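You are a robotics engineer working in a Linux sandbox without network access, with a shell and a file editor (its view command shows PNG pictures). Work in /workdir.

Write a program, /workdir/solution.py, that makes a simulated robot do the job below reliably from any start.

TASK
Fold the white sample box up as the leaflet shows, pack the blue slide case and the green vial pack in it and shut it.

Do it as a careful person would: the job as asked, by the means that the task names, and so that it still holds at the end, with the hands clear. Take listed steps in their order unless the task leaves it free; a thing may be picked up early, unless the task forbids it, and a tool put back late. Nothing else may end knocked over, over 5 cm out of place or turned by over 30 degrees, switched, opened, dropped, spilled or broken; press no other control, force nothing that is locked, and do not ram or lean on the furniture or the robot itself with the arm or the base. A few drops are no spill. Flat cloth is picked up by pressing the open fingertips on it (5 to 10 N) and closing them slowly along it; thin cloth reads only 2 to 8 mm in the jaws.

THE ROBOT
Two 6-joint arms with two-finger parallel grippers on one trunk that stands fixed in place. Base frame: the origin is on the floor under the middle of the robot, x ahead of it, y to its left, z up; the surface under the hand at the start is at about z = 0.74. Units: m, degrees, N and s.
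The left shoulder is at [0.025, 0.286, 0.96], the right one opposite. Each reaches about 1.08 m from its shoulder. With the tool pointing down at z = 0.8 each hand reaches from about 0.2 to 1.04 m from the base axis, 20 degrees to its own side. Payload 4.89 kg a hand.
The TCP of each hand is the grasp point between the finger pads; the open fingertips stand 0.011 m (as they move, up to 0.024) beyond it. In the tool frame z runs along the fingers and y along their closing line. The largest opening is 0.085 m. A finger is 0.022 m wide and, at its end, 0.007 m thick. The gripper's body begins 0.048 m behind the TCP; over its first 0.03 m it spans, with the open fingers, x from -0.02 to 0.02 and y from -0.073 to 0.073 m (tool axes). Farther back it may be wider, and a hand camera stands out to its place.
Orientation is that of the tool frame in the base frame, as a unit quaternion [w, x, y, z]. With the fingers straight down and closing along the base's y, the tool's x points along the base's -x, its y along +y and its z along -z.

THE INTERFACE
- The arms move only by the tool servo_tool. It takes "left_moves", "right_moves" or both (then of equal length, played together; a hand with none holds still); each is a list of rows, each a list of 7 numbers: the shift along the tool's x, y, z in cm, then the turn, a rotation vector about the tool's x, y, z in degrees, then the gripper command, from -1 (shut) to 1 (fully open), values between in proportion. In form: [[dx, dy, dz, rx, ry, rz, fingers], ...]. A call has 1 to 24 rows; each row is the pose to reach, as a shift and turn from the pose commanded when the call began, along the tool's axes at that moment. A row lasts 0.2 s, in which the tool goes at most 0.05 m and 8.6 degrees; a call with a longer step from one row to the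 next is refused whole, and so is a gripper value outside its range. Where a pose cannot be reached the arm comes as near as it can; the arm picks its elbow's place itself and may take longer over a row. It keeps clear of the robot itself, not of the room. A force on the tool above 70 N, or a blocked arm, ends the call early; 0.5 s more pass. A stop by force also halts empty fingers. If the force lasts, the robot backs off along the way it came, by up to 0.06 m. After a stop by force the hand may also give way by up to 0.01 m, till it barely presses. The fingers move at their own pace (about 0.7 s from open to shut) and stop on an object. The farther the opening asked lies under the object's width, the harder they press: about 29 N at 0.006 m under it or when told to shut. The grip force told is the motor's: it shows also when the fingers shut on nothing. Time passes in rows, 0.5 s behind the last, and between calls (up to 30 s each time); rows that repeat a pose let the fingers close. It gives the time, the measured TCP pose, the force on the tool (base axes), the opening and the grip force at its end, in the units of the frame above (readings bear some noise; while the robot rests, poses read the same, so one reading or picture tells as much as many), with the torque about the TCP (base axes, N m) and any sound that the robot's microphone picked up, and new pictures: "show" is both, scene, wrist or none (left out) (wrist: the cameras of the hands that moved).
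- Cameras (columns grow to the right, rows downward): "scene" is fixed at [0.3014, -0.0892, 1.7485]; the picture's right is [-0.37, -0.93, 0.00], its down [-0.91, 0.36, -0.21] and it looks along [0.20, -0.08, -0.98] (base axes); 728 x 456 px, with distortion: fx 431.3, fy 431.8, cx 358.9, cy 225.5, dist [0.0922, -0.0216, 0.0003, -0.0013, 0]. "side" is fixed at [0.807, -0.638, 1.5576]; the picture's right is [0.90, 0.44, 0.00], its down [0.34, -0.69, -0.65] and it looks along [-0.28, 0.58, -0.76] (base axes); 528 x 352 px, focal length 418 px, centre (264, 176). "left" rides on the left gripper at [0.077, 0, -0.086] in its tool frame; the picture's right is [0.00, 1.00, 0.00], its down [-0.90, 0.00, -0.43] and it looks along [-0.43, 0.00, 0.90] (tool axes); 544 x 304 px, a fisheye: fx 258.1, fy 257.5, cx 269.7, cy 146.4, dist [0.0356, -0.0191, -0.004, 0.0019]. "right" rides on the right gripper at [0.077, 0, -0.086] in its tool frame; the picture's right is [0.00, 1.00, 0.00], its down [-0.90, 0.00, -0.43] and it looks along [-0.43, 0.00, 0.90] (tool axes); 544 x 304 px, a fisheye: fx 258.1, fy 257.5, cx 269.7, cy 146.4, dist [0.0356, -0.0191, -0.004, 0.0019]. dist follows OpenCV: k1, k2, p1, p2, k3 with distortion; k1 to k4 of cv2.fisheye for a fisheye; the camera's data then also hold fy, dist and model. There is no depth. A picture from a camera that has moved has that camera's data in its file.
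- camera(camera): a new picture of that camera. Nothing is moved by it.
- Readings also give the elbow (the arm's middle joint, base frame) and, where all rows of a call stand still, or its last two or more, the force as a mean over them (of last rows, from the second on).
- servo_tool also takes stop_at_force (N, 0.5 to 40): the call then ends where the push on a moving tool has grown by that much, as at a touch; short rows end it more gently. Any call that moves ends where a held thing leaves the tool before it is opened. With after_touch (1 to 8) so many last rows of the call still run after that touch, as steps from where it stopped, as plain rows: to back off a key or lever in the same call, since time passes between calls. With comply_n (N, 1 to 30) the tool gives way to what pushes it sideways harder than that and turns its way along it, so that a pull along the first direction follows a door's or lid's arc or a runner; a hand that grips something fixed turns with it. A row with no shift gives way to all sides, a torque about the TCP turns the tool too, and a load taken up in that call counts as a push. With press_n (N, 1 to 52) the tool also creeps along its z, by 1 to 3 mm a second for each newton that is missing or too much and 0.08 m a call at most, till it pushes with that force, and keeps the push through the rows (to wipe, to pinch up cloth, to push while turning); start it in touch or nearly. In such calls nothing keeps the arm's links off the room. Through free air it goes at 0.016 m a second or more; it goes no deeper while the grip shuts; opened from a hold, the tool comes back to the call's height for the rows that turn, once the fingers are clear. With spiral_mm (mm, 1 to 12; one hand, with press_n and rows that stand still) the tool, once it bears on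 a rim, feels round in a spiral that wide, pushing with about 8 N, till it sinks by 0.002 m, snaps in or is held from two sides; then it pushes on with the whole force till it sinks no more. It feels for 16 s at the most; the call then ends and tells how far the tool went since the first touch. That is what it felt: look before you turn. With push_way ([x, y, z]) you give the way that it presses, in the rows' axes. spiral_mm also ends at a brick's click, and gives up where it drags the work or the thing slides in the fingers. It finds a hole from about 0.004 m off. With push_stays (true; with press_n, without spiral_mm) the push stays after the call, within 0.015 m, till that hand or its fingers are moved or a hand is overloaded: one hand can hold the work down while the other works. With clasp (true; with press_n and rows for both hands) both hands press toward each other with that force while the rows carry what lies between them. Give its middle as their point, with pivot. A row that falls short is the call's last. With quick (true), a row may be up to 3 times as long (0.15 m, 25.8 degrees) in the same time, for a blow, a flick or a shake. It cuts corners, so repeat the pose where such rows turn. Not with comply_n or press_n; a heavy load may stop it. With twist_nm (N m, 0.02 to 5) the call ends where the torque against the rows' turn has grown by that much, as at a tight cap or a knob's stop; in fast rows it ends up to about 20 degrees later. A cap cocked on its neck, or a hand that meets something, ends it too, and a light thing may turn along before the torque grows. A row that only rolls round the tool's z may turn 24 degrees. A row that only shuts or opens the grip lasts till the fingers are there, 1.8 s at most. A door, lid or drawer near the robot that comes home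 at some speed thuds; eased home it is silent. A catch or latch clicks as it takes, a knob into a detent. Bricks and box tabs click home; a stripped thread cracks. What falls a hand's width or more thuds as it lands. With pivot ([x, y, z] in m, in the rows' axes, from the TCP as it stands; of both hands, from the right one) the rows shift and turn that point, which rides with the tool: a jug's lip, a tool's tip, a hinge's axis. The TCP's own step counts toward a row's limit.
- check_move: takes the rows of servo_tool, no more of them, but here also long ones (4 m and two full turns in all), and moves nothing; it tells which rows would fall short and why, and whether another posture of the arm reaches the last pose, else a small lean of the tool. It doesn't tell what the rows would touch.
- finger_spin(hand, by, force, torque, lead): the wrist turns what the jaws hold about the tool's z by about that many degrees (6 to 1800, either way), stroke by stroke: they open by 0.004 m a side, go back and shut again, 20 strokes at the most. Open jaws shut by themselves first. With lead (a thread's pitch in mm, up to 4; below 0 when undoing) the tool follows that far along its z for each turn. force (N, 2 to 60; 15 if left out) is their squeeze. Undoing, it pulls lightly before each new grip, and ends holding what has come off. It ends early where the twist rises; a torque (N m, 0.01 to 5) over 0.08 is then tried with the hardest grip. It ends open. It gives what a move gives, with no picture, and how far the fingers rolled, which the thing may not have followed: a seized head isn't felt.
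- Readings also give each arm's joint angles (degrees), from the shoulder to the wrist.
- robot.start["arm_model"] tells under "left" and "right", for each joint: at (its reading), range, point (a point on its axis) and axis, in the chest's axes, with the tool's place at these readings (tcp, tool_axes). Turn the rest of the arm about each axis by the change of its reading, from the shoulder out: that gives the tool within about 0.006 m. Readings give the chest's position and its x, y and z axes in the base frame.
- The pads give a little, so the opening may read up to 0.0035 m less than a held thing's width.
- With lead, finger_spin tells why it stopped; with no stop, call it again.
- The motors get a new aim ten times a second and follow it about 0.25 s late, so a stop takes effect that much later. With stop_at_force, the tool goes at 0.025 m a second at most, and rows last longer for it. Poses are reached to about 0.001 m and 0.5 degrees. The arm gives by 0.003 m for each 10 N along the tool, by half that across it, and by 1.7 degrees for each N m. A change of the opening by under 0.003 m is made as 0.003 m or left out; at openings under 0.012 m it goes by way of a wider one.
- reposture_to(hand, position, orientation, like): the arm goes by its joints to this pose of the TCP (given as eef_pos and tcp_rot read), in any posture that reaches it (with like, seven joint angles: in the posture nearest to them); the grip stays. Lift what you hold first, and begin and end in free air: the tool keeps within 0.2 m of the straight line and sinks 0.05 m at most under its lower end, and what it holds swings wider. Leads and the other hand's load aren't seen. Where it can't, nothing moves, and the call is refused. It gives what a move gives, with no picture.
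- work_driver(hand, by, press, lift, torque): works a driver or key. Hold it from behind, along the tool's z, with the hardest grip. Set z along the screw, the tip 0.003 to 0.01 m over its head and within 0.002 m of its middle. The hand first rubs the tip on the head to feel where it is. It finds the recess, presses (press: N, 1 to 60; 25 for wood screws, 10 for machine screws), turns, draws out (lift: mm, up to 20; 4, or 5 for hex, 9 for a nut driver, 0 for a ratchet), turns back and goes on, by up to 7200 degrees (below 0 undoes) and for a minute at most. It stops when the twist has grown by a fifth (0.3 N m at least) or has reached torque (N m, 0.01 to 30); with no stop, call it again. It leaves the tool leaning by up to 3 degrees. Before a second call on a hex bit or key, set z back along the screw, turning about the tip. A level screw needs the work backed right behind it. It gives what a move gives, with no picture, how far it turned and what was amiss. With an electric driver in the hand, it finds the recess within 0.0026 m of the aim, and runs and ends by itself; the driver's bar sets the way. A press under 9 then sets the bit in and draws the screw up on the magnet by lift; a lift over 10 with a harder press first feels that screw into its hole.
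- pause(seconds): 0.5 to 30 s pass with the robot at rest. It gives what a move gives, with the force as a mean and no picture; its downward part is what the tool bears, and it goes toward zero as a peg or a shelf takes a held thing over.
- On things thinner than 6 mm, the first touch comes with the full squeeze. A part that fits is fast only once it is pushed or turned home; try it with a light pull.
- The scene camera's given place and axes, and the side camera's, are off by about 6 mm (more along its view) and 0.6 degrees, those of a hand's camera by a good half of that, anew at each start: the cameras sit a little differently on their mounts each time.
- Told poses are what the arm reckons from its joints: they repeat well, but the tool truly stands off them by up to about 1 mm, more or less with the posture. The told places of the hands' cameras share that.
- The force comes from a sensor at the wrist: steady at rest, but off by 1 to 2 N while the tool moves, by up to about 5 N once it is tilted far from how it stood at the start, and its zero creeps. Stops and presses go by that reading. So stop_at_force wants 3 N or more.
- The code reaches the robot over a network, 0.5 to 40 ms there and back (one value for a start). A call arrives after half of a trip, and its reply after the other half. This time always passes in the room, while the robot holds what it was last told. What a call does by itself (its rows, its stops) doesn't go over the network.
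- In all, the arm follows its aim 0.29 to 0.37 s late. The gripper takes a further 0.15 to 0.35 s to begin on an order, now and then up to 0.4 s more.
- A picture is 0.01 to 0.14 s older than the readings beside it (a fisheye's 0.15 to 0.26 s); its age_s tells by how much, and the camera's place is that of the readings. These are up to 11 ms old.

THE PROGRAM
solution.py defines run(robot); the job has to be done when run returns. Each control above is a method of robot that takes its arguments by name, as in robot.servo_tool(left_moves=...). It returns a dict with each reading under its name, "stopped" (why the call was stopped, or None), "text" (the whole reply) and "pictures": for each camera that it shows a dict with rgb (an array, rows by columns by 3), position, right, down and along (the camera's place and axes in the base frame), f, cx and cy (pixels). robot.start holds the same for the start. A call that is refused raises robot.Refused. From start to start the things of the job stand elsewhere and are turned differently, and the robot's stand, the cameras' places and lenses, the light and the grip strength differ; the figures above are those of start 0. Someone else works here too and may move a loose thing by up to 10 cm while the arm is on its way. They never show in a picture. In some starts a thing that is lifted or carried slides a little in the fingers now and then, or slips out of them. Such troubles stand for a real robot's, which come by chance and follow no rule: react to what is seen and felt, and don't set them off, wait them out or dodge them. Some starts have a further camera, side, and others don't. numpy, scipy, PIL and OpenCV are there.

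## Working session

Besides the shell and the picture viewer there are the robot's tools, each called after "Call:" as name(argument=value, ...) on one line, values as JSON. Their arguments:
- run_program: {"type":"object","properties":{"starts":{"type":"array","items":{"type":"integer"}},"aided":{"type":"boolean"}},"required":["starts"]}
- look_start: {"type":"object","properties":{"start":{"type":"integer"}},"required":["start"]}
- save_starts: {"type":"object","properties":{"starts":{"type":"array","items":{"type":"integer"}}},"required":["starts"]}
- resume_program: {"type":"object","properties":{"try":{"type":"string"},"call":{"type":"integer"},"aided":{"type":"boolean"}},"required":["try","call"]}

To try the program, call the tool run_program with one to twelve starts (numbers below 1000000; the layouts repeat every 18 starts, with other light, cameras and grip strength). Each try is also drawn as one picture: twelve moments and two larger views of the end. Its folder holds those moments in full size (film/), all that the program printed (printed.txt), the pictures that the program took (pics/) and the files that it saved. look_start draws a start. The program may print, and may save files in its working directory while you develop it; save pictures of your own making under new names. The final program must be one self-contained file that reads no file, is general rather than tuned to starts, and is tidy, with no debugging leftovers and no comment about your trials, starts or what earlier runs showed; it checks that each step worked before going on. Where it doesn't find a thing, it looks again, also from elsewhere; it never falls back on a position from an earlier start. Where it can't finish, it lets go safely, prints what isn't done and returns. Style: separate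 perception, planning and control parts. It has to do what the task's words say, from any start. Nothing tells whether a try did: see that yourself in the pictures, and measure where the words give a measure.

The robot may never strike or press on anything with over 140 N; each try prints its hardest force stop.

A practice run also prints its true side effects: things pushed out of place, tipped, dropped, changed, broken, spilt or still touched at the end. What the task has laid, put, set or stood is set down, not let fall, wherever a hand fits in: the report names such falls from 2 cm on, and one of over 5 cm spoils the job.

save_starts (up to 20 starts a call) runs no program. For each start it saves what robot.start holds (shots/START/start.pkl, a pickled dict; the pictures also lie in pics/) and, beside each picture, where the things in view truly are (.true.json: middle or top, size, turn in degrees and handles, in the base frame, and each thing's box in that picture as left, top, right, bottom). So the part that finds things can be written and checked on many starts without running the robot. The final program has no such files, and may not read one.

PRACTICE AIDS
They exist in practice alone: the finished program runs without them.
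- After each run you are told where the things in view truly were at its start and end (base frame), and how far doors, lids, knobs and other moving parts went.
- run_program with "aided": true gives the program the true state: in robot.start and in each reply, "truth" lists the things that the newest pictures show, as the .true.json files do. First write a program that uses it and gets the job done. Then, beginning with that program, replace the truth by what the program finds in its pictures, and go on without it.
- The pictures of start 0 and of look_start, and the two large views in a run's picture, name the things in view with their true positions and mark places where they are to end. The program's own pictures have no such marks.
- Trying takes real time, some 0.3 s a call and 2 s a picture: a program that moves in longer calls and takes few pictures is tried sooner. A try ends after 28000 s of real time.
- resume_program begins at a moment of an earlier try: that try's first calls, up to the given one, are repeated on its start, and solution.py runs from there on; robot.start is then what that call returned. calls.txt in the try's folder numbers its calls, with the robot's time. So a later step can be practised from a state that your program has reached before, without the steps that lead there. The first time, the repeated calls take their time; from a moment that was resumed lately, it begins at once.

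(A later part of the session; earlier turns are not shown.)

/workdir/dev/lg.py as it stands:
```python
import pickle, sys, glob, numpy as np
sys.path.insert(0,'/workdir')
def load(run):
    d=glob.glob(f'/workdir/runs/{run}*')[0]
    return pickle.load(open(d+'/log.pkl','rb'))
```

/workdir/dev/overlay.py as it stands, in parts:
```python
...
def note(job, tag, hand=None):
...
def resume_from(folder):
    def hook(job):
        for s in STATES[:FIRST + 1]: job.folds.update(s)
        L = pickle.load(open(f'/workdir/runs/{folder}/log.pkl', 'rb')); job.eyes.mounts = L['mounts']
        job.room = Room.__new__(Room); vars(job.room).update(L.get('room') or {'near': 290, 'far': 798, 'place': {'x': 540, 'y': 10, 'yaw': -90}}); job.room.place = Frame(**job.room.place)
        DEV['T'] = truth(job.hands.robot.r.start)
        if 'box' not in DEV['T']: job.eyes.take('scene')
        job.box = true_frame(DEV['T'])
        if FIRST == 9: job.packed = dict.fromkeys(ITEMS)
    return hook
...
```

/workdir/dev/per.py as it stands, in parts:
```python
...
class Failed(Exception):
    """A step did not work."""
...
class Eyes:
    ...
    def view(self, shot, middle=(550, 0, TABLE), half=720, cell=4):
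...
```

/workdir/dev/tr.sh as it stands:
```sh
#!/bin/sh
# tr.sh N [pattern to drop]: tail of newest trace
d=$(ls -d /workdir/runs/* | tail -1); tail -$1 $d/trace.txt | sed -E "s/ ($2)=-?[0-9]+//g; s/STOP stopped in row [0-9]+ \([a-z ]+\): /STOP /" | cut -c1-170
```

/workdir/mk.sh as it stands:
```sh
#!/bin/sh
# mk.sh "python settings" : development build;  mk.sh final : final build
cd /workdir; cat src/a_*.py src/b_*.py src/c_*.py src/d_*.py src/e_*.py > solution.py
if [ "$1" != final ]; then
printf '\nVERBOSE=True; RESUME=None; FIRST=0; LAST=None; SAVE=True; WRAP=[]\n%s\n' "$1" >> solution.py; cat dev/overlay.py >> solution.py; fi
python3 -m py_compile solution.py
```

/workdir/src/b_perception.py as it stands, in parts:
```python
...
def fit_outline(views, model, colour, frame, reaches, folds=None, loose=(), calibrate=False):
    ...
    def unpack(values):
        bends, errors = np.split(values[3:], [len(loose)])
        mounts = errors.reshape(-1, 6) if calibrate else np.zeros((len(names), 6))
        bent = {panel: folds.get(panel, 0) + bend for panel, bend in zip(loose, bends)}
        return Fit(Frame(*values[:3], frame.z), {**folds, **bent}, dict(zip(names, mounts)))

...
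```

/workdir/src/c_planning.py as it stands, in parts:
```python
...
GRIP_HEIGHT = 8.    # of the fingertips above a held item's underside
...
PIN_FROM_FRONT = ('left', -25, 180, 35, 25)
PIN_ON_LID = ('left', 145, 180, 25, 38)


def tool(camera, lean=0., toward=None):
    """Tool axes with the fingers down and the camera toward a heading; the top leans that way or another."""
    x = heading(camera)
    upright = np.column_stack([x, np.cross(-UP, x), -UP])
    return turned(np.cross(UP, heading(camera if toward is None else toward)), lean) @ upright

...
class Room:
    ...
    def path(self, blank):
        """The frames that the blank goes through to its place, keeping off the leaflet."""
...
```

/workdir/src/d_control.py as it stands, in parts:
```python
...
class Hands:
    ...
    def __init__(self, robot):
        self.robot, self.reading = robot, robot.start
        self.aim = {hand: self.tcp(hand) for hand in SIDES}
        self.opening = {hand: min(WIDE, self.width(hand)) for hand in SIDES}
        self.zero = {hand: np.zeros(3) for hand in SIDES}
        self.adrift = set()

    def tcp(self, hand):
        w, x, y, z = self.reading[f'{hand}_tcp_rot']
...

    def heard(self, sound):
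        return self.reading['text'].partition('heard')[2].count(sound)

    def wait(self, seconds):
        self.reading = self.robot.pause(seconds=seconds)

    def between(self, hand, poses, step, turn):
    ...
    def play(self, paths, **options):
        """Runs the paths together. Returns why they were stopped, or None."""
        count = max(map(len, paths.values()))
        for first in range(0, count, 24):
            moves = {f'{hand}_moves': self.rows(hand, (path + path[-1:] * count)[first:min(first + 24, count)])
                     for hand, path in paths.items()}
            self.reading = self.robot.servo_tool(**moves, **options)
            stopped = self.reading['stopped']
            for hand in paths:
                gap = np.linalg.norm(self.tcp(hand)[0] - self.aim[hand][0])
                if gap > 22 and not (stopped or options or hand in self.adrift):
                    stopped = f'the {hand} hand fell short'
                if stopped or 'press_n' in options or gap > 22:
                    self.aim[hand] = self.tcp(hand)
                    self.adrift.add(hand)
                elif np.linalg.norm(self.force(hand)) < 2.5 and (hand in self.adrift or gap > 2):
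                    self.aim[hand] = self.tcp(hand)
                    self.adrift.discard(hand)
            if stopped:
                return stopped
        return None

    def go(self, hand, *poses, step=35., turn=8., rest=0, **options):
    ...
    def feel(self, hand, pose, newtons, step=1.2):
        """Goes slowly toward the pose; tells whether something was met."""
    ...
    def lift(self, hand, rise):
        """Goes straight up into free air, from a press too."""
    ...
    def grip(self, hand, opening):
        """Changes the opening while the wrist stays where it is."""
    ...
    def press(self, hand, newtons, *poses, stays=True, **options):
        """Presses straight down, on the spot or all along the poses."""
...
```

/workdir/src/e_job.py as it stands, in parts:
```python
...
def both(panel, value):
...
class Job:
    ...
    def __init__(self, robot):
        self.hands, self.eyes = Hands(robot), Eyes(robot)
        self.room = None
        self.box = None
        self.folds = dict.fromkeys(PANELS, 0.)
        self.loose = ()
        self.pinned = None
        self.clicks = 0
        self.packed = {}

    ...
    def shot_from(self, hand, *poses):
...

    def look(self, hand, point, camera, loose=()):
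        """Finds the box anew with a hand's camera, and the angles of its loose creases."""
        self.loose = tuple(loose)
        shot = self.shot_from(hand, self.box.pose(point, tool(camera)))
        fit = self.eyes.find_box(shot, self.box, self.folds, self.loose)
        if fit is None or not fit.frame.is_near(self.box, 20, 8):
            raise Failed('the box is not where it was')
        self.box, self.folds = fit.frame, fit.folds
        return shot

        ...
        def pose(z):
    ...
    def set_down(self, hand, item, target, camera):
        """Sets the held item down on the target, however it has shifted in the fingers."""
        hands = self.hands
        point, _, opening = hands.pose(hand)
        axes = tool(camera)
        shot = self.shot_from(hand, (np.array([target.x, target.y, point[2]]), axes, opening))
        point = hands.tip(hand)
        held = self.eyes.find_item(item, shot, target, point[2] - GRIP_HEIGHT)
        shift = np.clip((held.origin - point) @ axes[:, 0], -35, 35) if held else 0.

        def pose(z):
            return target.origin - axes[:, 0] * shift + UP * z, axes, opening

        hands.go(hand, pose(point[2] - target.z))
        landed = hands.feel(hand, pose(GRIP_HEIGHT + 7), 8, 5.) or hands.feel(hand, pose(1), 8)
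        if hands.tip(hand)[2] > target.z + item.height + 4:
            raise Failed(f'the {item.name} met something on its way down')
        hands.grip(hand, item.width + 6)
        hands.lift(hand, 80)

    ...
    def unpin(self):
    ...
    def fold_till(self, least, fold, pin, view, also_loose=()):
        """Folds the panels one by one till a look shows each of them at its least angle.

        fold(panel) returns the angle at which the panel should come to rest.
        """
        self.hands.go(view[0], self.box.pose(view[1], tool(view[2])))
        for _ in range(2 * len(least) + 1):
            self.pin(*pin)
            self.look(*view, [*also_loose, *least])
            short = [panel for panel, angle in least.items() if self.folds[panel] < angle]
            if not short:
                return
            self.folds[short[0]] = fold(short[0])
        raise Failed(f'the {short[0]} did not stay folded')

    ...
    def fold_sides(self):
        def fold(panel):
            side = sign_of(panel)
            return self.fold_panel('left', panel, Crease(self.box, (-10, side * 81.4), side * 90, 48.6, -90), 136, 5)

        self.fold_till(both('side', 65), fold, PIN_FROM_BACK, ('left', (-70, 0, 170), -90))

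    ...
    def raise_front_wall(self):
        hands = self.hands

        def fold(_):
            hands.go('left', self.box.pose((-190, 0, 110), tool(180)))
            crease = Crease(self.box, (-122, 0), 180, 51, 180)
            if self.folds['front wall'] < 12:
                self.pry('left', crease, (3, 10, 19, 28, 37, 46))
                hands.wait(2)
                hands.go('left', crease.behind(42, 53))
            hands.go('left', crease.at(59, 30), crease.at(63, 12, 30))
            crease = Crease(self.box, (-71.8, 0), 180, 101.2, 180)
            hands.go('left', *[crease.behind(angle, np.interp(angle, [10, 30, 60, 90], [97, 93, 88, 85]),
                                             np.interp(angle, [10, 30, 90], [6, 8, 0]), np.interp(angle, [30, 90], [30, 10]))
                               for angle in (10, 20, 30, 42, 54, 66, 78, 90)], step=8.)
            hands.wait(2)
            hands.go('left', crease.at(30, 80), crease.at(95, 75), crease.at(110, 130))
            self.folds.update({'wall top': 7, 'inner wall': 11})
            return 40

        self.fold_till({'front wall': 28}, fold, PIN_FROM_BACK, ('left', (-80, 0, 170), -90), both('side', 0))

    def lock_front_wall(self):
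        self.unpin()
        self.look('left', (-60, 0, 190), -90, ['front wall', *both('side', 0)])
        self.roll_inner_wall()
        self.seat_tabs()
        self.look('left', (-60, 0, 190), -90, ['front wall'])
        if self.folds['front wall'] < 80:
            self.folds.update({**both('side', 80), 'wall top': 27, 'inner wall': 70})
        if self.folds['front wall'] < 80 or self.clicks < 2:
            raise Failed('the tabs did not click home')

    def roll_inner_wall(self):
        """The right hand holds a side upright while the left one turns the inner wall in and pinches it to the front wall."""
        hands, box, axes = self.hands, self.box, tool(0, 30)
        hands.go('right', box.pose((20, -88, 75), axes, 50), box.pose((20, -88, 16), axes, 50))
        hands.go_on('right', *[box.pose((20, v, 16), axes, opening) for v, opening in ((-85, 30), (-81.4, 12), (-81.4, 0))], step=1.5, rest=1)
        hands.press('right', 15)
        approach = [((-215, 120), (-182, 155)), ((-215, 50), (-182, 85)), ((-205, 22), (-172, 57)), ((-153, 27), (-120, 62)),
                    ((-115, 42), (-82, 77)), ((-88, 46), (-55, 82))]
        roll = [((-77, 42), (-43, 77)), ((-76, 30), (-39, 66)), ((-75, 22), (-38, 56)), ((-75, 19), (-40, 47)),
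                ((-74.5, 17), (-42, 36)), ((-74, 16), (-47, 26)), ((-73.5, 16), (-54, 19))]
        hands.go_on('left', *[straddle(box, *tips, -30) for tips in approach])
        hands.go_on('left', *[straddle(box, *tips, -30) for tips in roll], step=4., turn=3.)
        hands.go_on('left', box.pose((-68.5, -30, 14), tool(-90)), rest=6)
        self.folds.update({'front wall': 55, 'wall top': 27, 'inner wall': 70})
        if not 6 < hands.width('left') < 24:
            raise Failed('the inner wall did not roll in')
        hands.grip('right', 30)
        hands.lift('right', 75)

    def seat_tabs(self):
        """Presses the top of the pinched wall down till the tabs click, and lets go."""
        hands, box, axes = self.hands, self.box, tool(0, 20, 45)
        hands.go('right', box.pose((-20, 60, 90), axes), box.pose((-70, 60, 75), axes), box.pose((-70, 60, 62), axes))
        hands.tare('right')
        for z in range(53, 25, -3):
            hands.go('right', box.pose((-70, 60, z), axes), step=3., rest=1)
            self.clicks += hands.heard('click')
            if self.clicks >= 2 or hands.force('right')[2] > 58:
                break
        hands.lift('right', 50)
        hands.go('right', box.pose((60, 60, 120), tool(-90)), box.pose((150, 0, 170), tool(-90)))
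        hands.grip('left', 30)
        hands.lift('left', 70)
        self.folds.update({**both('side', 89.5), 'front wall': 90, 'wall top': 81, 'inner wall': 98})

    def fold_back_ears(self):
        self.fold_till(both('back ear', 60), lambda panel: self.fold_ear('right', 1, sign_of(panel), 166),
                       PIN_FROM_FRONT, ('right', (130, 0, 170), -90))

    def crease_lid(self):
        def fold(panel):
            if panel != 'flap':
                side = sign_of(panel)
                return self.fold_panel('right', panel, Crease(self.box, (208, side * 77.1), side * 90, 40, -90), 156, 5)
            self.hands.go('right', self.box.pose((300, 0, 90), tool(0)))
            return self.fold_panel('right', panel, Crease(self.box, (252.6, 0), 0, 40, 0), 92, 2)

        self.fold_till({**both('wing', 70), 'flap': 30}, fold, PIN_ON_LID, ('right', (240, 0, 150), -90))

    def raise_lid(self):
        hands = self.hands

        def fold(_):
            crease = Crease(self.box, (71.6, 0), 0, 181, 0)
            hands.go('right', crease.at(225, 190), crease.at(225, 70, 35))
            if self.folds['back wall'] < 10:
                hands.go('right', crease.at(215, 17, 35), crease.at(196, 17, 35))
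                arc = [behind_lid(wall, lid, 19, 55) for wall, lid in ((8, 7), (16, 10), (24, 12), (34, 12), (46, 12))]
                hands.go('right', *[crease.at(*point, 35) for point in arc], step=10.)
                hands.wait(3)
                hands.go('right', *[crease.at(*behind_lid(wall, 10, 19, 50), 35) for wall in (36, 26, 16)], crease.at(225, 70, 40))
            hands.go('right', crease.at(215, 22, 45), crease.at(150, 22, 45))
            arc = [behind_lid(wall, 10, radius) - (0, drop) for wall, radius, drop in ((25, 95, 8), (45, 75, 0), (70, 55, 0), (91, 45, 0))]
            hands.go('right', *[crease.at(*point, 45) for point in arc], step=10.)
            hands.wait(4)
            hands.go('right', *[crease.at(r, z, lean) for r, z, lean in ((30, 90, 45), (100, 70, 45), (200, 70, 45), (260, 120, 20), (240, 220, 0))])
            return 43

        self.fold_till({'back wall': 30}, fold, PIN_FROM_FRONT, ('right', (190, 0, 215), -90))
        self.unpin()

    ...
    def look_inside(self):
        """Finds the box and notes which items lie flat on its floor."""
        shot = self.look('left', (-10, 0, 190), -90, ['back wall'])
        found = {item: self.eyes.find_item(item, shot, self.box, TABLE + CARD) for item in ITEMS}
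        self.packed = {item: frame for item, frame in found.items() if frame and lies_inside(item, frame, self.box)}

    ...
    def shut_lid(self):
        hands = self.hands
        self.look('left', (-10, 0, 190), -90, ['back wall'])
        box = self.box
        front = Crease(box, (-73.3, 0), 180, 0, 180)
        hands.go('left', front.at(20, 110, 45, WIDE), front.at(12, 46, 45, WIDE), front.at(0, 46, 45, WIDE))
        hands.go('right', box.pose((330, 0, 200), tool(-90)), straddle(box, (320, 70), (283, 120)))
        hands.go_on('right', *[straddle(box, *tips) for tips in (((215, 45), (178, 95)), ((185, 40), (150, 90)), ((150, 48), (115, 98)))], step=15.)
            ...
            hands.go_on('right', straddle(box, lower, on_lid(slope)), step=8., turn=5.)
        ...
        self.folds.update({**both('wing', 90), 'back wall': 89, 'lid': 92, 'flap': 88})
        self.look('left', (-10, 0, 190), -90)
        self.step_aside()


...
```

View /workdir/dev/v.png

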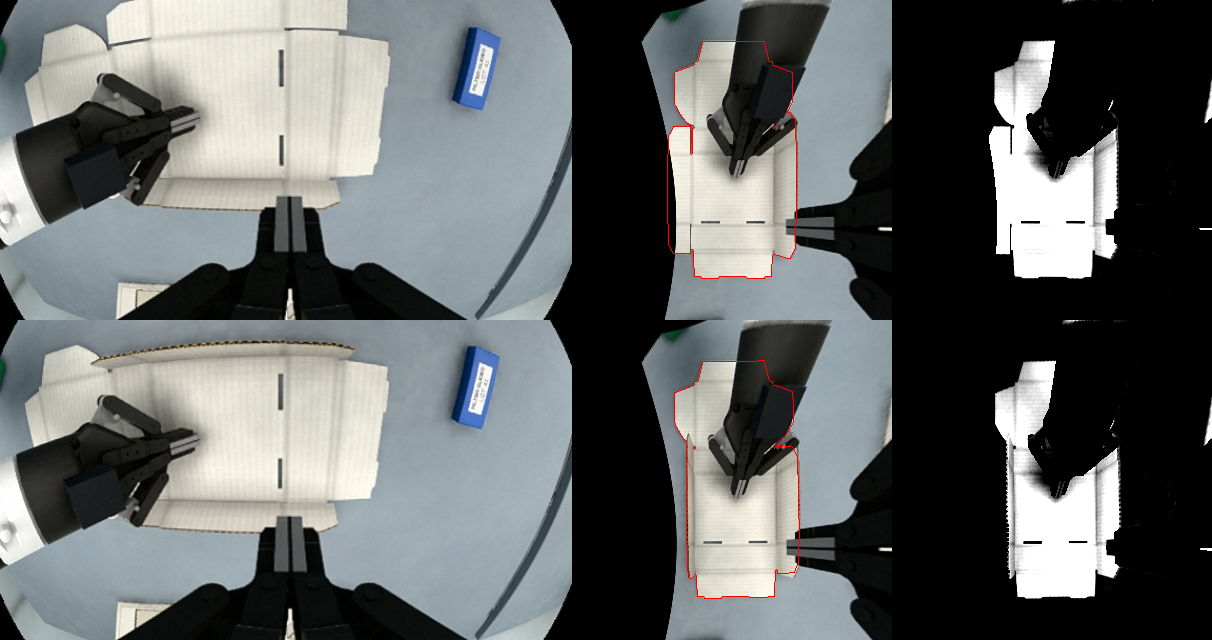

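```bash
cd /workdir && python3 - <<'E'
import re
p='src/e_job.py'; s=open(p).read()
s=s.replace('''    def look(self, hand, point, camera, loose=()):
        """Finds the box anew with a hand's camera, and the angles of its loose creases."""
        self.loose = tuple(loose)
        shot = self.shot_from(hand, self.box.pose(point, tool(camera)))
''','''    def viewpoint(self, hand, u, z):
        return self.box.pose((u, 0, z), tool(180 if hand == 'left' else 0))

    def look(self, view, loose=()):
        """Finds the box anew with a hand's camera, and the angles of its loose creases."""
        self.loose = tuple(loose)
        shot = self.shot_from(view[0], self.viewpoint(*view))
''')
s=s.replace("self.hands.go(view[0], self.box.pose(view[1], tool(view[2])))","self.hands.go(view[0], self.viewpoint(*view))")
s=s.replace("self.look(*view, [*also_loose, *least])","self.look(view, [*also_loose, *least])")
s=s.replace("('left', (-70, 0, 170), -90)","VIEW_OF_FRONT").replace("('left', (-80, 0, 170), -90)","VIEW_OF_FRONT")
s=s.replace("self.look('left', (-60, 0, 190), -90, ","self.look(VIEW_OF_FRONT, ")
s=s.replace("('right', (130, 0, 170), -90)","VIEW_OF_BACK").replace("('right', (240, 0, 150), -90)","VIEW_OF_LID").replace("('right', (190, 0, 215), -90)","VIEW_OF_BACK")
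s=s.replace("self.look('left', (-10, 0, 190), -90, ","self.look(VIEW_OF_TRAY, ").replace("self.look('left', (-10, 0, 190), -90)","self.look(VIEW_OF_TRAY)")
open(p,'w').write(s)
p='src/c_planning.py'; s=open(p).read()
s=s.replace('''PIN_ON_LID = ('left', 145, 180, 25, 38)
''','''PIN_ON_LID = ('left', 145, 180, 25, 38)

# From where a hand's camera looks along the box's middle line: the hand and its fingertips' u and z.
VIEW_OF_FRONT = ('left', -75, 180)
VIEW_OF_TRAY = ('left', -10, 190)
VIEW_OF_BACK = ('right', 130, 215)
VIEW_OF_LID = ('right', 225, 160)
''')
open(p,'w').write(s)
E
grep -n "look(\|VIEW_" src/e_job.py; ./mk.sh "ATTEMPTS=2; FIRST=1; RESUME='040_start0'"
```

```text
84:    def look(self, view, loose=()):
228:            self.look(view, [*also_loose, *least])
292:        self.fold_till(both('side', 65), fold, PIN_FROM_BACK, VIEW_OF_FRONT)
296:                       PIN_FROM_BACK, VIEW_OF_FRONT, both('side', 0))
318:        self.fold_till({'front wall': 28}, fold, PIN_FROM_BACK, VIEW_OF_FRONT, both('side', 0))
322:        self.look(VIEW_OF_FRONT, ['front wall', *both('side', 0)])
325:        self.look(VIEW_OF_FRONT, ['front wall'])
368:                       PIN_FROM_FRONT, VIEW_OF_BACK)
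378:        self.fold_till({**both('wing', 70), 'flap': 30}, fold, PIN_ON_LID, VIEW_OF_LID)
399:        self.fold_till({'back wall': 30}, fold, PIN_FROM_FRONT, VIEW_OF_BACK)
406:        shot = self.look(VIEW_OF_TRAY, ['back wall'])
434:        self.look(VIEW_OF_TRAY, ['back wall'])
453:        self.look(VIEW_OF_TRAY)
```

Call:
resume_program(try="040_start0", call=64, aided=true)

```text
start 0: the program ran to its end; ended at 381 s after 153 calls; force stops 0; side effects: sp box front is still touched; sp box roll is still touched; sp box inner is still touched; picture: runs/041_start0/film.png
truly, at the start (base frame, m): white sample box middle [0.448, -0.075, 0.741], turned -95.0 degrees; blue slide case middle [0.475, 0.128, 0.749], turned 173.0 degrees; white sample box inside top [0.45, -0.075, 0.743], turned -95.0 degrees; green vial pack middle [0.47, -0.372, 0.749], turned -134.0 degrees; white sample box right back ear middle [0.533, -0.189, 0.741], turned to 0.0 degrees (shut 90.0, open 0.0); white sample box right side middle [0.438, -0.18, 0.741], turned to -0.0 degrees (shut 90.0, open 0.0); white sample box right lid wing middle [0.628, -0.187, 0.741], turned to 0.0 degrees (shut 90.0, open 0.0); white sample box left back ear middle [0.553, 0.021, 0.741], turned to 0.0 degrees (shut 90.0, open 0.0); white sample box left lid wing middle [0.646, 0.002, 0.741], turned to 0.0 degrees (shut 90.0, open 0.0); white sample box left side middle [0.458, 0.031, 0.741], turned to -0.0 degrees (shut 90.0, open 0.0); white sample box right front ear middle [0.341, -0.171, 0.741], turned to -0.0 degrees (shut 90.0, open 0.0); white sample box lid middle [0.634, -0.092, 0.741], turned to -0.0 degrees (shut 90.0, open 0.0); white sample box back wall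 middle [0.544, -0.084, 0.741], turned to -0.0 degrees (shut 90.0, open 0.0); box leaflet middle [0.916, -0.014, 0.873], turned -80.0 degrees; white sample box lid flap middle [0.719, -0.1, 0.741], turned to 0.0 degrees (shut 90.0, open 0.0); white sample box left front ear middle [0.361, 0.04, 0.741], turned to -0.0 degrees (shut 90.0, open 0.0)
truly, at the end (base frame, m): white sample box middle [0.545, 0.004, 0.742], turned 179.0 degrees; blue slide case middle [0.478, 0.29, 0.749], turned 173.0 degrees; white sample box inside top [0.545, 0.002, 0.743], turned 179.0 degrees; green vial pack middle [0.4, -0.383, 0.749], turned -134.0 degrees; white sample box wall top middle [0.546, 0.072, 0.789], turned to 94.7 degrees (shut 90.0, open 0.0); white sample box front wall middle [0.546, 0.076, 0.766], turned to 89.8 degrees (shut 90.0, open 0.0); white sample box inner wall middle [0.546, 0.069, 0.765], turned to 85.9 degrees (shut 90.0, open 0.0); white sample box left front ear middle [0.598, 0.072, 0.766], turned to 89.6 degrees (shut 90.0, open 0.0); white sample box left side middle [0.627, 0.003, 0.766], turned to 89.8 degrees (shut 90.0, open 0.0); white sample box right side middle [0.463, 0.005, 0.766], turned to 90.0 degrees (shut 90.0, open 0.0); white sample box left back ear middle [0.626, -0.092, 0.766], turned to -0.6 degrees (shut 90.0, open 0.0); white sample box back wall middle [0.544, -0.092, 0.742], turned to -0.4 degrees (shut 90.0, open 0.0); white sample box right back ear middle [0.462, -0.09, 0.766], turned to -0.1 degrees (shut 90.0, open 0.0); white sample box lid middle [0.543, -0.182, 0.742], turned to -0.1 degrees (shut 90.0, open 0.0); white sample box left lid wing middle [0.638, -0.186, 0.742], turned to 0.0 degrees (shut 90.0, open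 0.0); white sample box right lid wing middle [0.448, -0.184, 0.742], turned to 0.1 degrees (shut 90.0, open 0.0)
truly, parts that move: white sample box right back ear turns from 90 (shut) to 0 (open) degrees: 0 at the start, -0.1 to 0.2 on the way, -0.1 at the end; white sample box right side turns from 90 (shut) to 0 (open) degrees: -0 at the start, -0.1 to 132.2 on the way, 90 at the end; white sample box right lid wing turns from 90 (shut) to 0 (open) degrees: 0 at the start, 0 to 0.1 on the way, 0.1 at the end; white sample box left back ear turns from 90 (shut) to 0 (open) degrees: 0 at the start, -0.7 to 0.1 on the way, -0.6 at the end; white sample box left lid wing turns from 90 (shut) to 0 (open) degrees: 0 at the start, 0 to 0 on the way, 0 at the end; white sample box left side turns from 90 (shut) to 0 (open) degrees: -0 at the start, -0.1 to 134.5 on the way, 89.8 at the end; white sample box right front ear turns from 90 (shut) to 0 (open) degrees: -0 at the start, -0 to 152.5 on the way, 89.6 at the end; white sample box lid turns from 90 (shut) to 0 (open) degrees: -0 at the start, -0.4 to 0.1 on the way, -0.1 at the end
191s c39 == 1 Ls=78 Rs=77 box[0, 0],0
231s c54 == 2 Ls=75 Rs=74 Lfe=89 Rfe=88 box[0, 0],0
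265s c77 == 3 fw=40 wt=5 iw=13 box[0, 0],0
316s c112 !! the right hand fell short Ls=88 Rs=90 Rfe=90 fw=90 wt=64 iw=116 box[0, 2],0 tilt1
381s c153 !! the right hand fell short Ls=90 wt=95 iw=86 box[0, 1],-0
381s c153 FAILED in roll the inner wall in and click its tabs home: the right hand fell short  box[0, 1],-0
```

```bash
cd /workdir && grep -E "^  |==" runs/041_start0/trace.txt | cut -c1-150; dev/tr.sh 85 "Ls|Rs|Lfe|Rfe" | grep -v "^  "
```

```text
== 1 fold the sides up
  box left share 1.00 err [0.3, -0.0],-0.1 at 540,5,-90 Ls -1/0.1 Rs -1/0.1
  box left share 0.95 err [0.1, -0.2],-0.2 at 540,5,-90 Ls 81/78.2 Rs -1/0.1
  box left share 0.92 err [-0.2, -0.2],-0.3 at 543,5,-91 Ls 80/78.2 Rs 80/76.7
== 2 fold the front ears in
  box left share 0.90 err [-0.0, -0.2],-0.3 at 543,5,-91 Ls 80/78.2 Rs 79/76.7 Lfe -1/-0.7 Rfe -1/0.1
  box left share 0.91 err [-0.3, -0.1],-0.0 at 543,5,-90 Ls 78/75.3 Rs 79/76.7 Lfe 91/88.6 Rfe 0/0.1
  box left share 0.93 err [-0.1, -0.1],-0.1 at 543,5,-90 Ls 77/75.3 Rs 76/74.1 Lfe 90/88.6 Rfe 91/88.2
== 3 raise the front wall
  box left share 0.93 err [-0.0, 0.1],-0.1 at 543,5,-90 Ls 78/75.3 Rs 76/74.1 fw 1/-0.0
  box left share 0.93 err [0.1, -0.1],-0.1 at 543,4,-91 Ls 78/75.3 Rs 76/74.1 fw 40/39.8
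== 4 roll the inner wall in and click its tabs home
  box left share 0.94 err [0.1, 0.3],-0.1 at 542,4,-91 fw 40/39.4 Ls 78/75.3 Rs 76/74.1
  !! the right hand fell short
  box scene share 0.76  at 546,5,-90 fw 90/ Ls 92/ Rs 175/
  blue scene at 481,294,0,173 true [478.0, 290.0, 0.0] 173.0 tilt 0
  green scene at 401,-383,0,46 true [400.0, -383.0, 0.0] 46.0 tilt 0
  box left share 0.86 err [0.6, 0.1],-0.1 at 544,4,-90 fw 88/89.4 Ls 91/89.9 Rs 92/89.9
  !! the right hand fell short
c73 259s l [-83.8, 0.1, 84.5] F[-0.3, 0.7, 0.8] w0 fw=77 wt=11 iw=20
c75 263s l [-192.9, 0.0, 129.7] F[0.8, 0.6, -1.3] w0 fw=40 wt=5 iw=13
c76 265s l [-74.9, 0.8, 179.8] F[0.2, -0.5, 0.0] w0 fw=40 wt=5 iw=13
== 4 roll the inner wall in and click its tabs home
c78 267s r [23.1, -3.6, 77.7] F[-0.3, -1.4, -0.3] w0 fw=39 wt=5 iw=13
c79 269s l [-75.8, 1.2, 179.4] F[0.3, 0.2, 0.7] w0 fw=39 wt=5 iw=13
c81 271s r [19.9, -87.4, 16.2] F[-0.3, -1.7, 0.4] w50 fw=39 wt=5 iw=13
c82 272s r [20.1, -84.4, 16.3] F[-0.3, -1.4, 0.2] w30 fw=39 wt=5 iw=13
c83 274s r [19.8, -80.9, 16.7] F[-0.5, -1.2, 0.4] w12 fw=39 wt=5 iw=13
c84 279s r [20.0, -80.6, 17.0] F[-0.5, -1.0, 3.0] w3 fw=39 wt=5 iw=13
c85 281s r [20.0, -80.6, 13.9] F[0.0, -3.9, 11.5] w3 fw=39 wt=5 iw=13
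c86 284s l [-198.1, -29.5, 137.5] F[3.8, -1.9, 1.1] w48 fw=39 wt=5 iw=13
c87 285s l [-198.1, -29.5, 67.1] F[2.4, -1.4, 2.1] w48 fw=39 wt=5 iw=13
c88 286s l [-187.5, -30.5, 38.9] F[1.9, -1.4, 2.7] w48 fw=39 wt=5 iw=13
c89 287s l [-136.7, -29.6, 43.8] F[1.2, -1.4, 2.1] w48 fw=52 wt=6 iw=13
c90 288s l [-98.2, -29.5, 59.6] F[0.9, -2.0, 1.7] w48 fw=79 wt=7 iw=14
c91 289s l [-72.2, -29.8, 64.3] F[-0.5, -1.4, 1.4] w48 fw=90 wt=12 iw=20
c92 290s l [-60.6, -29.0, 60.2] F[-0.9, -3.7, 4.9] w49 fw=91 wt=19 iw=30
c93 292s l [-57.8, -29.2, 49.4] F[-0.4, -2.4, 5.0] w53 fw=91 wt=34 iw=30
c94 293s l [-55.8, -28.8, 41.4] F[2.6, -1.9, 7.3] w51 fw=91 wt=41 iw=40
c95 294s l [-56.4, -28.9, 36.5] F[4.5, -0.6, 10.4] w46 fw=89 wt=40 iw=58
c96 295s l [-57.4, -28.8, 29.0] F[2.2, -1.8, 7.0] w38 fw=90 wt=42 iw=80
c97 297s l [-59.2, -28.9, 24.8] F[1.3, -0.3, 1.6] w29 fw=88 wt=41 iw=99 STOP the held thing left the tool; 
c98 298s l [-60.0, -29.2, 22.4] F[3.2, 0.2, 5.3] w28 fw=89 wt=41 iw=103
c99 300s l [-64.1, -29.3, 20.0] F[-1.6, -1.6, 6.5] w17 fw=90 wt=49 iw=116
c100 300s l [-67.5, -29.8, 15.0] F[2.3, -0.1, 0.7] w11 fw=91 wt=50 iw=125 STOP the held thing left the tool; 
c101 302s l [-68.8, -29.7, 14.7] F[0.8, 0.6, 1.3] w9 fw=91 wt=58 iw=121
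c102 304s r [19.7, -81.1, 6.2] F[-0.8, -4.4, 9.6] w32 fw=90 wt=59 iw=121
c103 306s r [19.4, -80.9, 77.9] F[-0.3, -1.3, 0.0] w30 fw=90 wt=59 iw=120
c104 308s r [-70.0, 60.4, 62.4] F[-0.7, 1.0, 1.2] w0 fw=90 wt=60 iw=120
c105 309s r [-70.1, 60.7, 55.5] F[0.1, -1.4, 7.2] w0 fw=90 wt=60 iw=120
c106 310s r [-70.3, 60.8, 55.2] F[1.9, -0.6, 13.3] w0 fw=90 wt=60 iw=119
c107 311s r [-70.2, 60.9, 55.1] F[0.3, -3.6, 18.3] w0 fw=90 wt=60 iw=119
c108 312s r [-70.4, 61.0, 54.8] F[2.5, -5.1, 24.8] w0 fw=90 wt=61 iw=119
c109 313s r [-70.4, 61.0, 54.7] F[2.1, -4.4, 30.7] w0 fw=90 wt=61 iw=118
c110 314s r [-70.6, 61.1, 54.6] F[2.4, -7.0, 37.8] w0 fw=90 wt=62 iw=118
c111 315s r [-70.8, 61.1, 54.5] F[3.3, -8.4, 43.8] w0 fw=90 wt=63 iw=117
c112 316s r [-70.8, 61.0, 54.2] F[4.1, -9.7, 50.4] w0 fw=90 wt=64 iw=116
c113 319s l [-69.0, -29.4, 14.0] F[1.0, -0.1, 0.4] w21 fw=90 wt=96 iw=85 HEARD: click, click
c114 320s l [-68.3, -30.5, 114.2] F[1.0, 0.3, -0.3] w21 fw=90 wt=96 iw=85
c115 321s l [-68.3, -30.7, 124.5] F[0.4, 0.4, -1.1] w21 fw=90 wt=96 iw=85
c116 322s r [-46.2, 84.3, 124.5] F[-0.1, -1.1, -0.2] w0 fw=89 wt=93 iw=86
c117 324s r [-46.1, 84.0, 134.3] F[-0.2, -0.2, -0.2] w0 fw=89 wt=93 iw=86
c118 329s l [-515.1, -145.2, 249.4] F[0.7, -0.1, -0.1] w0 r [526.3, -136.0, 250.7] F[-0.3, -0.5, 0.4] w0 
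c119 330s l [-515.1, -145.2, 249.3] F[0.7, 0.2, -0.2] w0 r [526.3, -136.0, 250.7] F[-0.5, -0.7, 0.5] w0 
c121 336s l [-75.2, 0.1, 180.0] F[1.2, -0.4, -0.5] w0 fw=89 wt=93 iw=86
c123 341s r [20.4, -88.1, 16.5] F[-0.1, -1.4, 0.2] w50 fw=89 wt=93 iw=86
c124 342s r [20.2, -85.0, 16.7] F[-0.2, -1.6, -0.2] w30 fw=89 wt=93 iw=86
c125 344s r [20.1, -81.6, 16.8] F[-0.1, -1.8, -0.3] w12 fw=89 wt=93 iw=86
c126 345s r [20.4, -81.1, 17.0] F[-0.3, -1.8, 2.5] w3 fw=89 wt=93 iw=86
c127 347s r [20.4, -81.0, 16.9] F[-0.2, -3.5, 13.5] w3 fw=89 wt=93 iw=86
c128 350s l [-199.1, -29.5, 137.6] F[2.8, -1.5, 1.8] w49 fw=89 wt=93 iw=86
c129 351s l [-198.3, -29.8, 67.3] F[2.0, -0.9, 1.4] w49 fw=89 wt=93 iw=86
c130 352s l [-188.8, -29.7, 38.9] F[2.4, -1.5, 2.4] w49 fw=89 wt=93 iw=86
c131 353s l [-136.9, -30.2, 44.6] F[2.9, -1.3, 1.9] w49 fw=89 wt=93 iw=86
c132 354s l [-98.1, -30.1, 59.5] F[1.7, -1.2, 2.0] w49 fw=89 wt=93 iw=86
c133 355s l [-71.4, -30.5, 63.9] F[1.9, -1.9, 1.9] w49 fw=89 wt=93 iw=86
c134 356s l [-60.4, -30.1, 59.2] F[1.6, -2.0, 1.8] w49 fw=89 wt=93 iw=86
c135 357s l [-57.9, -29.1, 48.1] F[2.3, -1.4, 1.6] w52 fw=89 wt=93 iw=86
c136 358s l [-56.4, -29.8, 38.9] F[2.9, -1.4, 1.9] w52 fw=89 wt=93 iw=86
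c137 360s l [-57.9, -29.4, 33.3] F[1.9, -1.2, 1.0] w45 fw=89 wt=93 iw=86
c138 361s l [-58.0, -29.9, 27.0] F[1.9, -1.1, 1.6] w38 fw=89 wt=93 iw=86
c139 363s l [-60.6, -29.7, 21.5] F[1.8, -2.0, 0.1] w29 fw=89 wt=93 iw=86
c140 364s l [-64.1, -30.3, 17.3] F[0.7, -0.4, 0.1] w20 fw=89 wt=93 iw=86
c141 366s l [-68.9, -29.4, 15.4] F[-1.3, 0.2, 3.5] w10 fw=90 wt=93 iw=87
c142 368s r [20.8, -80.7, 11.8] F[0.0, -1.3, 0.1] w30 fw=90 wt=93 iw=87
c143 369s r [20.9, -81.1, 86.8] F[0.0, -1.2, -0.4] w30 fw=90 wt=93 iw=87
c144 372s r [-71.1, 60.2, 62.7] F[-0.1, 1.9, 1.8] w0 fw=90 wt=93 iw=87
c145 373s r [-70.8, 60.5, 53.6] F[-0.1, 1.4, 0.7] w0 fw=90 wt=93 iw=87
c146 374s r [-71.0, 60.5, 52.8] F[1.0, 2.0, 5.5] w0 fw=90 wt=93 iw=87
c147 375s r [-70.9, 60.6, 52.4] F[-1.1, -0.5, 10.9] w0 fw=90 wt=93 iw=87
c148 376s r [-71.2, 60.5, 52.1] F[1.4, -1.8, 17.1] w0 fw=90 wt=93 iw=87
c149 377s r [-71.0, 60.6, 52.0] F[0.5, -2.1, 23.6] w0 fw=90 wt=93 iw=87
c150 378s r [-71.2, 60.7, 51.8] F[0.8, -3.9, 30.3] w0 fw=90 wt=94 iw=87
c151 379s r [-71.3, 60.7, 51.8] F[1.5, -5.6, 36.7] w0 fw=90 wt=94 iw=87
c152 380s r [-71.4, 60.8, 51.7] F[2.2, -7.5, 43.0] w0 fw=90 wt=94 iw=86
c153 381s r [-71.3, 60.7, 51.7] F[4.3, -9.6, 49.6] w0 fw=90 wt=95 iw=86
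```

```bash
cd /workdir && python3 - <<'E'
p='src/e_job.py'; s=open(p).read()
a=s.index("    def lock_front_wall(self):"); b=s.index("    def roll_inner_wall(self):")
s=s[:a]+'''    def lock_front_wall(self):
        self.unpin()
        for _ in range(3):
            if self.hands.clicks >= 2:
                self.folds.update({**both('side', 89.5), 'front wall': 90, 'wall top': 90, 'inner wall': 90})
            self.look(VIEW_OF_FRONT, ['front wall', *both('side', 0)])
            if self.hands.clicks >= 2 and self.folds['front wall'] > 80:
                return
            self.roll_inner_wall()
            self.seat_tabs()
        raise Failed('the tabs did not click home')

'''+s[b:]
a=s.index("    def seat_tabs(self):"); b=s.index("    def fold_back_ears(self):")
s=s[:a]+'''    def seat_tabs(self):
        """Presses on the top of the pinched wall and eases the pinch, so that the tabs slip into their slots."""
        hands, box, axes = self.hands, self.box, tool(0, 20, 45)
        hands.go('right', box.pose((-20, 60, 90), axes), box.pose((-70, 60, 75), axes), box.pose((-70, 60, 62), axes))
        hands.feel('right', box.pose((-70, 60, 48), axes), 4)
        hands.press('right', 45)
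        hands.grip('left', 16)
        hands.lift('right', 50)
        hands.go('right', box.pose((60, 60, 120), tool(-90)), box.pose((150, 0, 170), tool(-90)))
        hands.grip('left', 30)
        hands.lift('left', 70)

'''+s[b:]
s=s.replace("        self.clicks = 0\n","")
s=s.replace("        landed = hands.feel(hand, pose(GRIP_HEIGHT + 7), 8, 5.) or hands.feel(hand, pose(1), 8)\n","        if not hands.feel(hand, pose(GRIP_HEIGHT + 7), 8, 5.):\n            hands.feel(hand, pose(1), 8)\n")
open(p,'w').write(s)
p='src/d_control.py'; s=open(p).read()
s=s.replace('''    def heard(self, sound):
        return self.reading['text'].partition('heard')[2].count(sound)

    def wait(self, seconds):
        self.reading = self.robot.pause(seconds=seconds)
''','''    def note(self, reading):
        self.reading = reading
        self.clicks += reading['text'].partition('heard')[2].count('click')

    def wait(self, seconds):
        self.note(self.robot.pause(seconds=seconds))
''')
s=s.replace("self.reading = self.robot.servo_tool(**moves, **options)","self.note(self.robot.servo_tool(**moves, **options))")
s=s.replace("        self.adrift = set()\n","        self.adrift = set()\n        self.clicks = 0\n")
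open(p,'w').write(s)
p='src/b_perception.py'; s=open(p).read()
s=s.replace("for panel, bend in zip(loose, bends)}","for panel, bend in zip(loose, np.clip(bends, -12, 12))}")
open(p,'w').write(s)
p='dev/overlay.py'; s=open(p).read()
s=s.replace("        if FIRST == 9:","        if FIRST > 4: job.hands.clicks = 2\n        if FIRST == 9:")
s=s.replace("'wall top': 81, 'inner wall': 98","'wall top': 90, 'inner wall': 90")
open(p,'w').write(s)
E
grep -n "  7[5-9] \|^7[5-9]\|^14[0-3]\|^ *14[0-3]" runs/041_start0/calls.txt | cut -c1-120 | head; ./mk.sh "ATTEMPTS=2; FIRST=4; RESUME='040_start0'"
```

```text
75:75 136.1 s servo_tool
76:76 137.2 s servo_tool
77:77 138.2 s servo_tool
78:78 139.2 s servo_tool
79:79 140.2 s servo_tool
140:140 265.3 s servo_tool
141:141 265.3 s camera
142:142 267.4 s servo_tool
143:143 268.6 s servo_tool
```

Call:
resume_program(try="041_start0", call=141, aided=true)

```text
start 0: the program ran to its end; ended at 539 s after 144 calls; force stops 0; side effects: sp box is still touched; sp box roll is still touched; picture: runs/042_start0/film.png
truly, at the start (base frame, m): white sample box middle [0.448, -0.075, 0.741], turned -95.0 degrees; blue slide case middle [0.475, 0.128, 0.749], turned 173.0 degrees; white sample box inside top [0.45, -0.075, 0.743], turned -95.0 degrees; green vial pack middle [0.47, -0.372, 0.749], turned -134.0 degrees; white sample box right back ear middle [0.533, -0.189, 0.741], turned to 0.0 degrees (shut 90.0, open 0.0); white sample box right side middle [0.438, -0.18, 0.741], turned to -0.0 degrees (shut 90.0, open 0.0); white sample box right lid wing middle [0.628, -0.187, 0.741], turned to 0.0 degrees (shut 90.0, open 0.0); white sample box left back ear middle [0.553, 0.021, 0.741], turned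 to 0.0 degrees (shut 90.0, open 0.0); white sample box left lid wing middle [0.646, 0.002, 0.741], turned to 0.0 degrees (shut 90.0, open 0.0); white sample box left side middle [0.458, 0.031, 0.741], turned to -0.0 degrees (shut 90.0, open 0.0); white sample box right front ear middle [0.341, -0.171, 0.741], turned to -0.0 degrees (shut 90.0, open 0.0); white sample box lid middle [0.634, -0.092, 0.741], turned to -0.0 degrees (shut 90.0, open 0.0); white sample box back wall middle [0.544, -0.084, 0.741], turned to -0.0 degrees (shut 90.0, open 0.0); box leaflet middle [0.916, -0.014, 0.873], turned -80.0 degrees; white sample box lid flap middle [0.719, -0.1, 0.741], turned to 0.0 degrees (shut 90.0, open 0.0); white sample box left front ear middle [0.361, 0.04, 0.741], turned to -0.0 degrees (shut 90.0, open 0.0)
truly, at the end (base frame, m): white sample box middle [0.541, 0.035, 0.741], turned -179.0 degrees; blue slide case middle [0.478, 0.29, 0.749], turned 173.0 degrees; white sample box inside top [0.541, 0.034, 0.743], turned -179.0 degrees; green vial pack middle [0.4, -0.383, 0.749], turned -134.0 degrees; white sample box inner wall middle [0.54, 0.1, 0.765], turned to 86.0 degrees (shut 90.0, open 0.0); white sample box front wall middle [0.54, 0.107, 0.766], turned to 89.3 degrees (shut 90.0, open 0.0); white sample box wall top middle [0.54, 0.104, 0.789], turned to 93.1 degrees (shut 90.0, open 0.0); white sample box left front ear middle [0.593, 0.104, 0.766], turned to 89.6 degrees (shut 90.0, open 0.0); white sample box right front ear middle [0.488, 0.103, 0.766], turned to 89.6 degrees (shut 90.0, open 0.0); white sample box left side middle [0.623, 0.036, 0.766], turned to 89.6 degrees (shut 90.0, open 0.0); white sample box right side middle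 [0.459, 0.035, 0.766], turned to 89.6 degrees (shut 90.0, open 0.0); white sample box left back ear middle [0.596, -0.03, 0.766], turned to 93.9 degrees (shut 90.0, open 0.0); white sample box right back ear middle [0.487, -0.031, 0.766], turned to 94.5 degrees (shut 90.0, open 0.0); white sample box back wall middle [0.542, -0.06, 0.741], turned to 0.0 degrees (shut 90.0, open 0.0); white sample box lid middle [0.543, -0.151, 0.742], turned to -0.0 degrees (shut 90.0, open 0.0); white sample box left lid wing middle [0.62, -0.153, 0.76], turned to 90.6 degrees (shut 90.0, open 0.0)
truly, parts that move: white sample box right back ear turns from 90 (shut) to 0 (open) degrees: 0 at the start, -0.1 to 163.5 on the way, 94.5 at the end; white sample box right side turns from 90 (shut) to 0 (open) degrees: -0 at the start, -0.1 to 132.2 on the way, 89.6 at the end; white sample box right lid wing turns from 90 (shut) to 0 (open) degrees: 0 at the start, 0 to 148.9 on the way, 87 at the end; white sample box left back ear turns from 90 (shut) to 0 (open) degrees: 0 at the start, -0.7 to 162.7 on the way, 93.9 at the end; white sample box left lid wing turns from 90 (shut) to 0 (open) degrees: 0 at the start, 0 to 155 on the way, 90.6 at the end; white sample box left side turns from 90 (shut) to 0 (open) degrees: -0 at the start, -0.1 to 134.5 on the way, 89.6 at the end; white sample box right front ear turns from 90 (shut) to 0 (open) degrees: -0 at the start, -0 to 152.5 on the way, 89.6 at the end; white sample box lid turns from 90 (shut) to 0 (open) degrees: -0 at the start, -0.5 to 0.3 on the way, -0 at the end
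322s c35 == 4 Ls=90 Rs=90 Lfe=90 Rfe=90 fw=90 wt=95 iw=85 box[0, 0],0
371s c53 == 5 Lbe=94 Rbe=95 box[1, 0],-0
452s c94 !! the box is not where it was wt=93 Lw=91 Rw=87 box[1, 1],1
504s c124 == 6 flap=49 box[4, 0],0
514s c131 !! the box is not where it was  box[-5, 1],0
539s c144 !! the box is not where it was  box[-5, -3],-0
539s c144 FAILED in raise the back wall and the lid: the box is not where it was  box[-5, -3],-0
```

```bash
cd /workdir && dev/tr.sh 175 "Ls|Rs|Lfe|Rfe" | sed -n '18,34p'; grep -E "^  |==" runs/042_start0/trace.txt | cut -c1-150; cat src/a_*.py src/b_*.py > dev/per.py; python3 - <<'E'
import sys; sys.path.insert(0,'/workdir/dev')
from lg import *
print([(e['call'],e['camera']) for e in load('042')['log']])
E
```

```text
c17 288s l [-56.7, -29.5, 36.8] F[4.6, -0.7, 11.1] w47 fw=89 wt=36 iw=62
c18 289s l [-58.2, -29.6, 28.5] F[3.2, -1.4, 7.7] w37 fw=90 wt=38 iw=87
c19 292s l [-59.5, -29.7, 22.8] F[1.9, -0.5, 1.8] w30 fw=89 wt=35 iw=106 STOP the held thing left the tool; 
c20 293s l [-59.9, -29.6, 22.2] F[2.7, -1.6, 4.2] w29 fw=89 wt=35 iw=107
c21 296s l [-63.5, -29.9, 18.5] F[2.0, 0.5, 1.0] w20 fw=90 wt=41 iw=119 STOP the held thing left the tool; 
c22 296s l [-63.5, -29.9, 18.5] F[1.6, 0.3, 3.1] w20 fw=90 wt=40 iw=119
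c23 299s l [-68.8, -29.9, 14.7] F[-1.4, -0.2, 1.7] w9 fw=91 wt=58 iw=122
c24 300s r [18.7, -85.1, 5.8] F[-0.6, -3.4, 6.6] w32 fw=91 wt=58 iw=121
c25 302s r [18.7, -85.1, 78.5] F[-0.3, -1.4, 0.0] w30 fw=91 wt=59 iw=121
c26 304s r [-70.5, 60.3, 63.5] F[-0.3, 0.4, 2.5] w0 fw=90 wt=59 iw=120
c27 306s r [-70.1, 60.1, 57.4] F[-0.4, -0.0, 0.2] w0 fw=90 wt=59 iw=120 STOP the force on the tool changed
c28 308s r [-71.2, 60.7, 55.0] F[2.6, -10.8, 44.1] w0 fw=90 wt=61 iw=119
c29 310s l [-68.2, -30.5, 15.3] F[0.8, 0.2, -0.3] w16 fw=90 wt=96 iw=85 HEARD: click, click
c30 311s r [-70.7, 59.3, 81.3] F[-0.4, -0.9, -0.3] w0 fw=90 wt=95 iw=85
c31 314s r [150.1, -0.2, 169.4] F[-0.5, -0.6, 0.2] w0 fw=90 wt=95 iw=85
c32 317s l [-68.4, -31.2, 15.4] F[0.9, -0.2, -0.2] w30 fw=90 wt=95 iw=85
c33 318s l [-68.7, -31.3, 85.9] F[1.0, -0.4, -0.7] w30 fw=90 wt=95 iw=85
== 4 roll the inner wall in and click its tabs home
  box left share 0.93 err [-0.0, -0.3],-0.2 at 543,4,-91 fw 40/39.8 Ls 77/75.3 Rs 77/74.1
  box left share 0.84 err [0.3, 0.0],-0.1 at 540,4,-91 fw 88/89.5 Ls 91/89.9 Rs 92/89.9
== 5 fold the back ears in
  box right share 0.70 err [-0.3, -0.2],0.2 at 540,8,-91 Lbe 1/-0.6 Rbe 19/-0.1
  box right share 0.62 err [-0.9, 0.2],-0.0 at 541,9,-91 Lbe 95/94.3 Rbe 30/-0.1
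  box right share 0.65 err [-1.2, -0.2],0.2 at 541,10,-90 Lbe 95/94.3 Rbe 95/94.9
== 6 crease the lid's wings and flap
  box right share 0.80 err [-1.1, -0.1],-0.2 at 540,11,-91 Lw 2/0.4 Rw 1/0.4 flap 3/0.0
  box right share 0.72 err [-1.2, 0.2],-0.1 at 542,10,-91 Lw 92/90.7 Rw 1/0.4 flap 4/0.0
  box right None
  !! the box is not where it was
  box scene share 0.81  at 543,13,-89 Lw 97/ Rw 89/87.1 flap -3/0.2
  blue scene at 480,293,0,170 true [478.0, 290.0, 0.0] 173.0 tilt 0
  green scene at 401,-383,0,46 true [400.0, -383.0, 0.0] 46.0 tilt 0
  box right share 0.65 err [-0.8, -0.3],-0.0 at 540,14,-90 Lw 91/90.6 Rw 90/87.1 flap 8/0.2
  box right share 0.66 err [-4.4, -0.4],-0.1 at 541,18,-90 Lw 91/90.6 Rw 91/87.1 flap 46/49.4
== 7 raise the back wall and the lid
  box right None
  !! the box is not where it was
  box scene share 0.78  at 544,30,-89 bw -7/
  blue scene at 481,294,0,173 true [478.0, 290.0, 0.0] 173.0 tilt 0
  green scene at 401,-383,0,46 true [400.0, -383.0, 0.0] 46.0 tilt 0
  box right None
  !! the box is not where it was
[(2, 'left'), (35, 'left'), (41, 'right'), (47, 'right'), (53, 'right'), (60, 'right'), (76, 'right'), (94, 'right'), (101, 'scene'), (107, 'right'), (124, 'right'), (131, 'right'), (138, 'scene'), (144, 'right')]
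```

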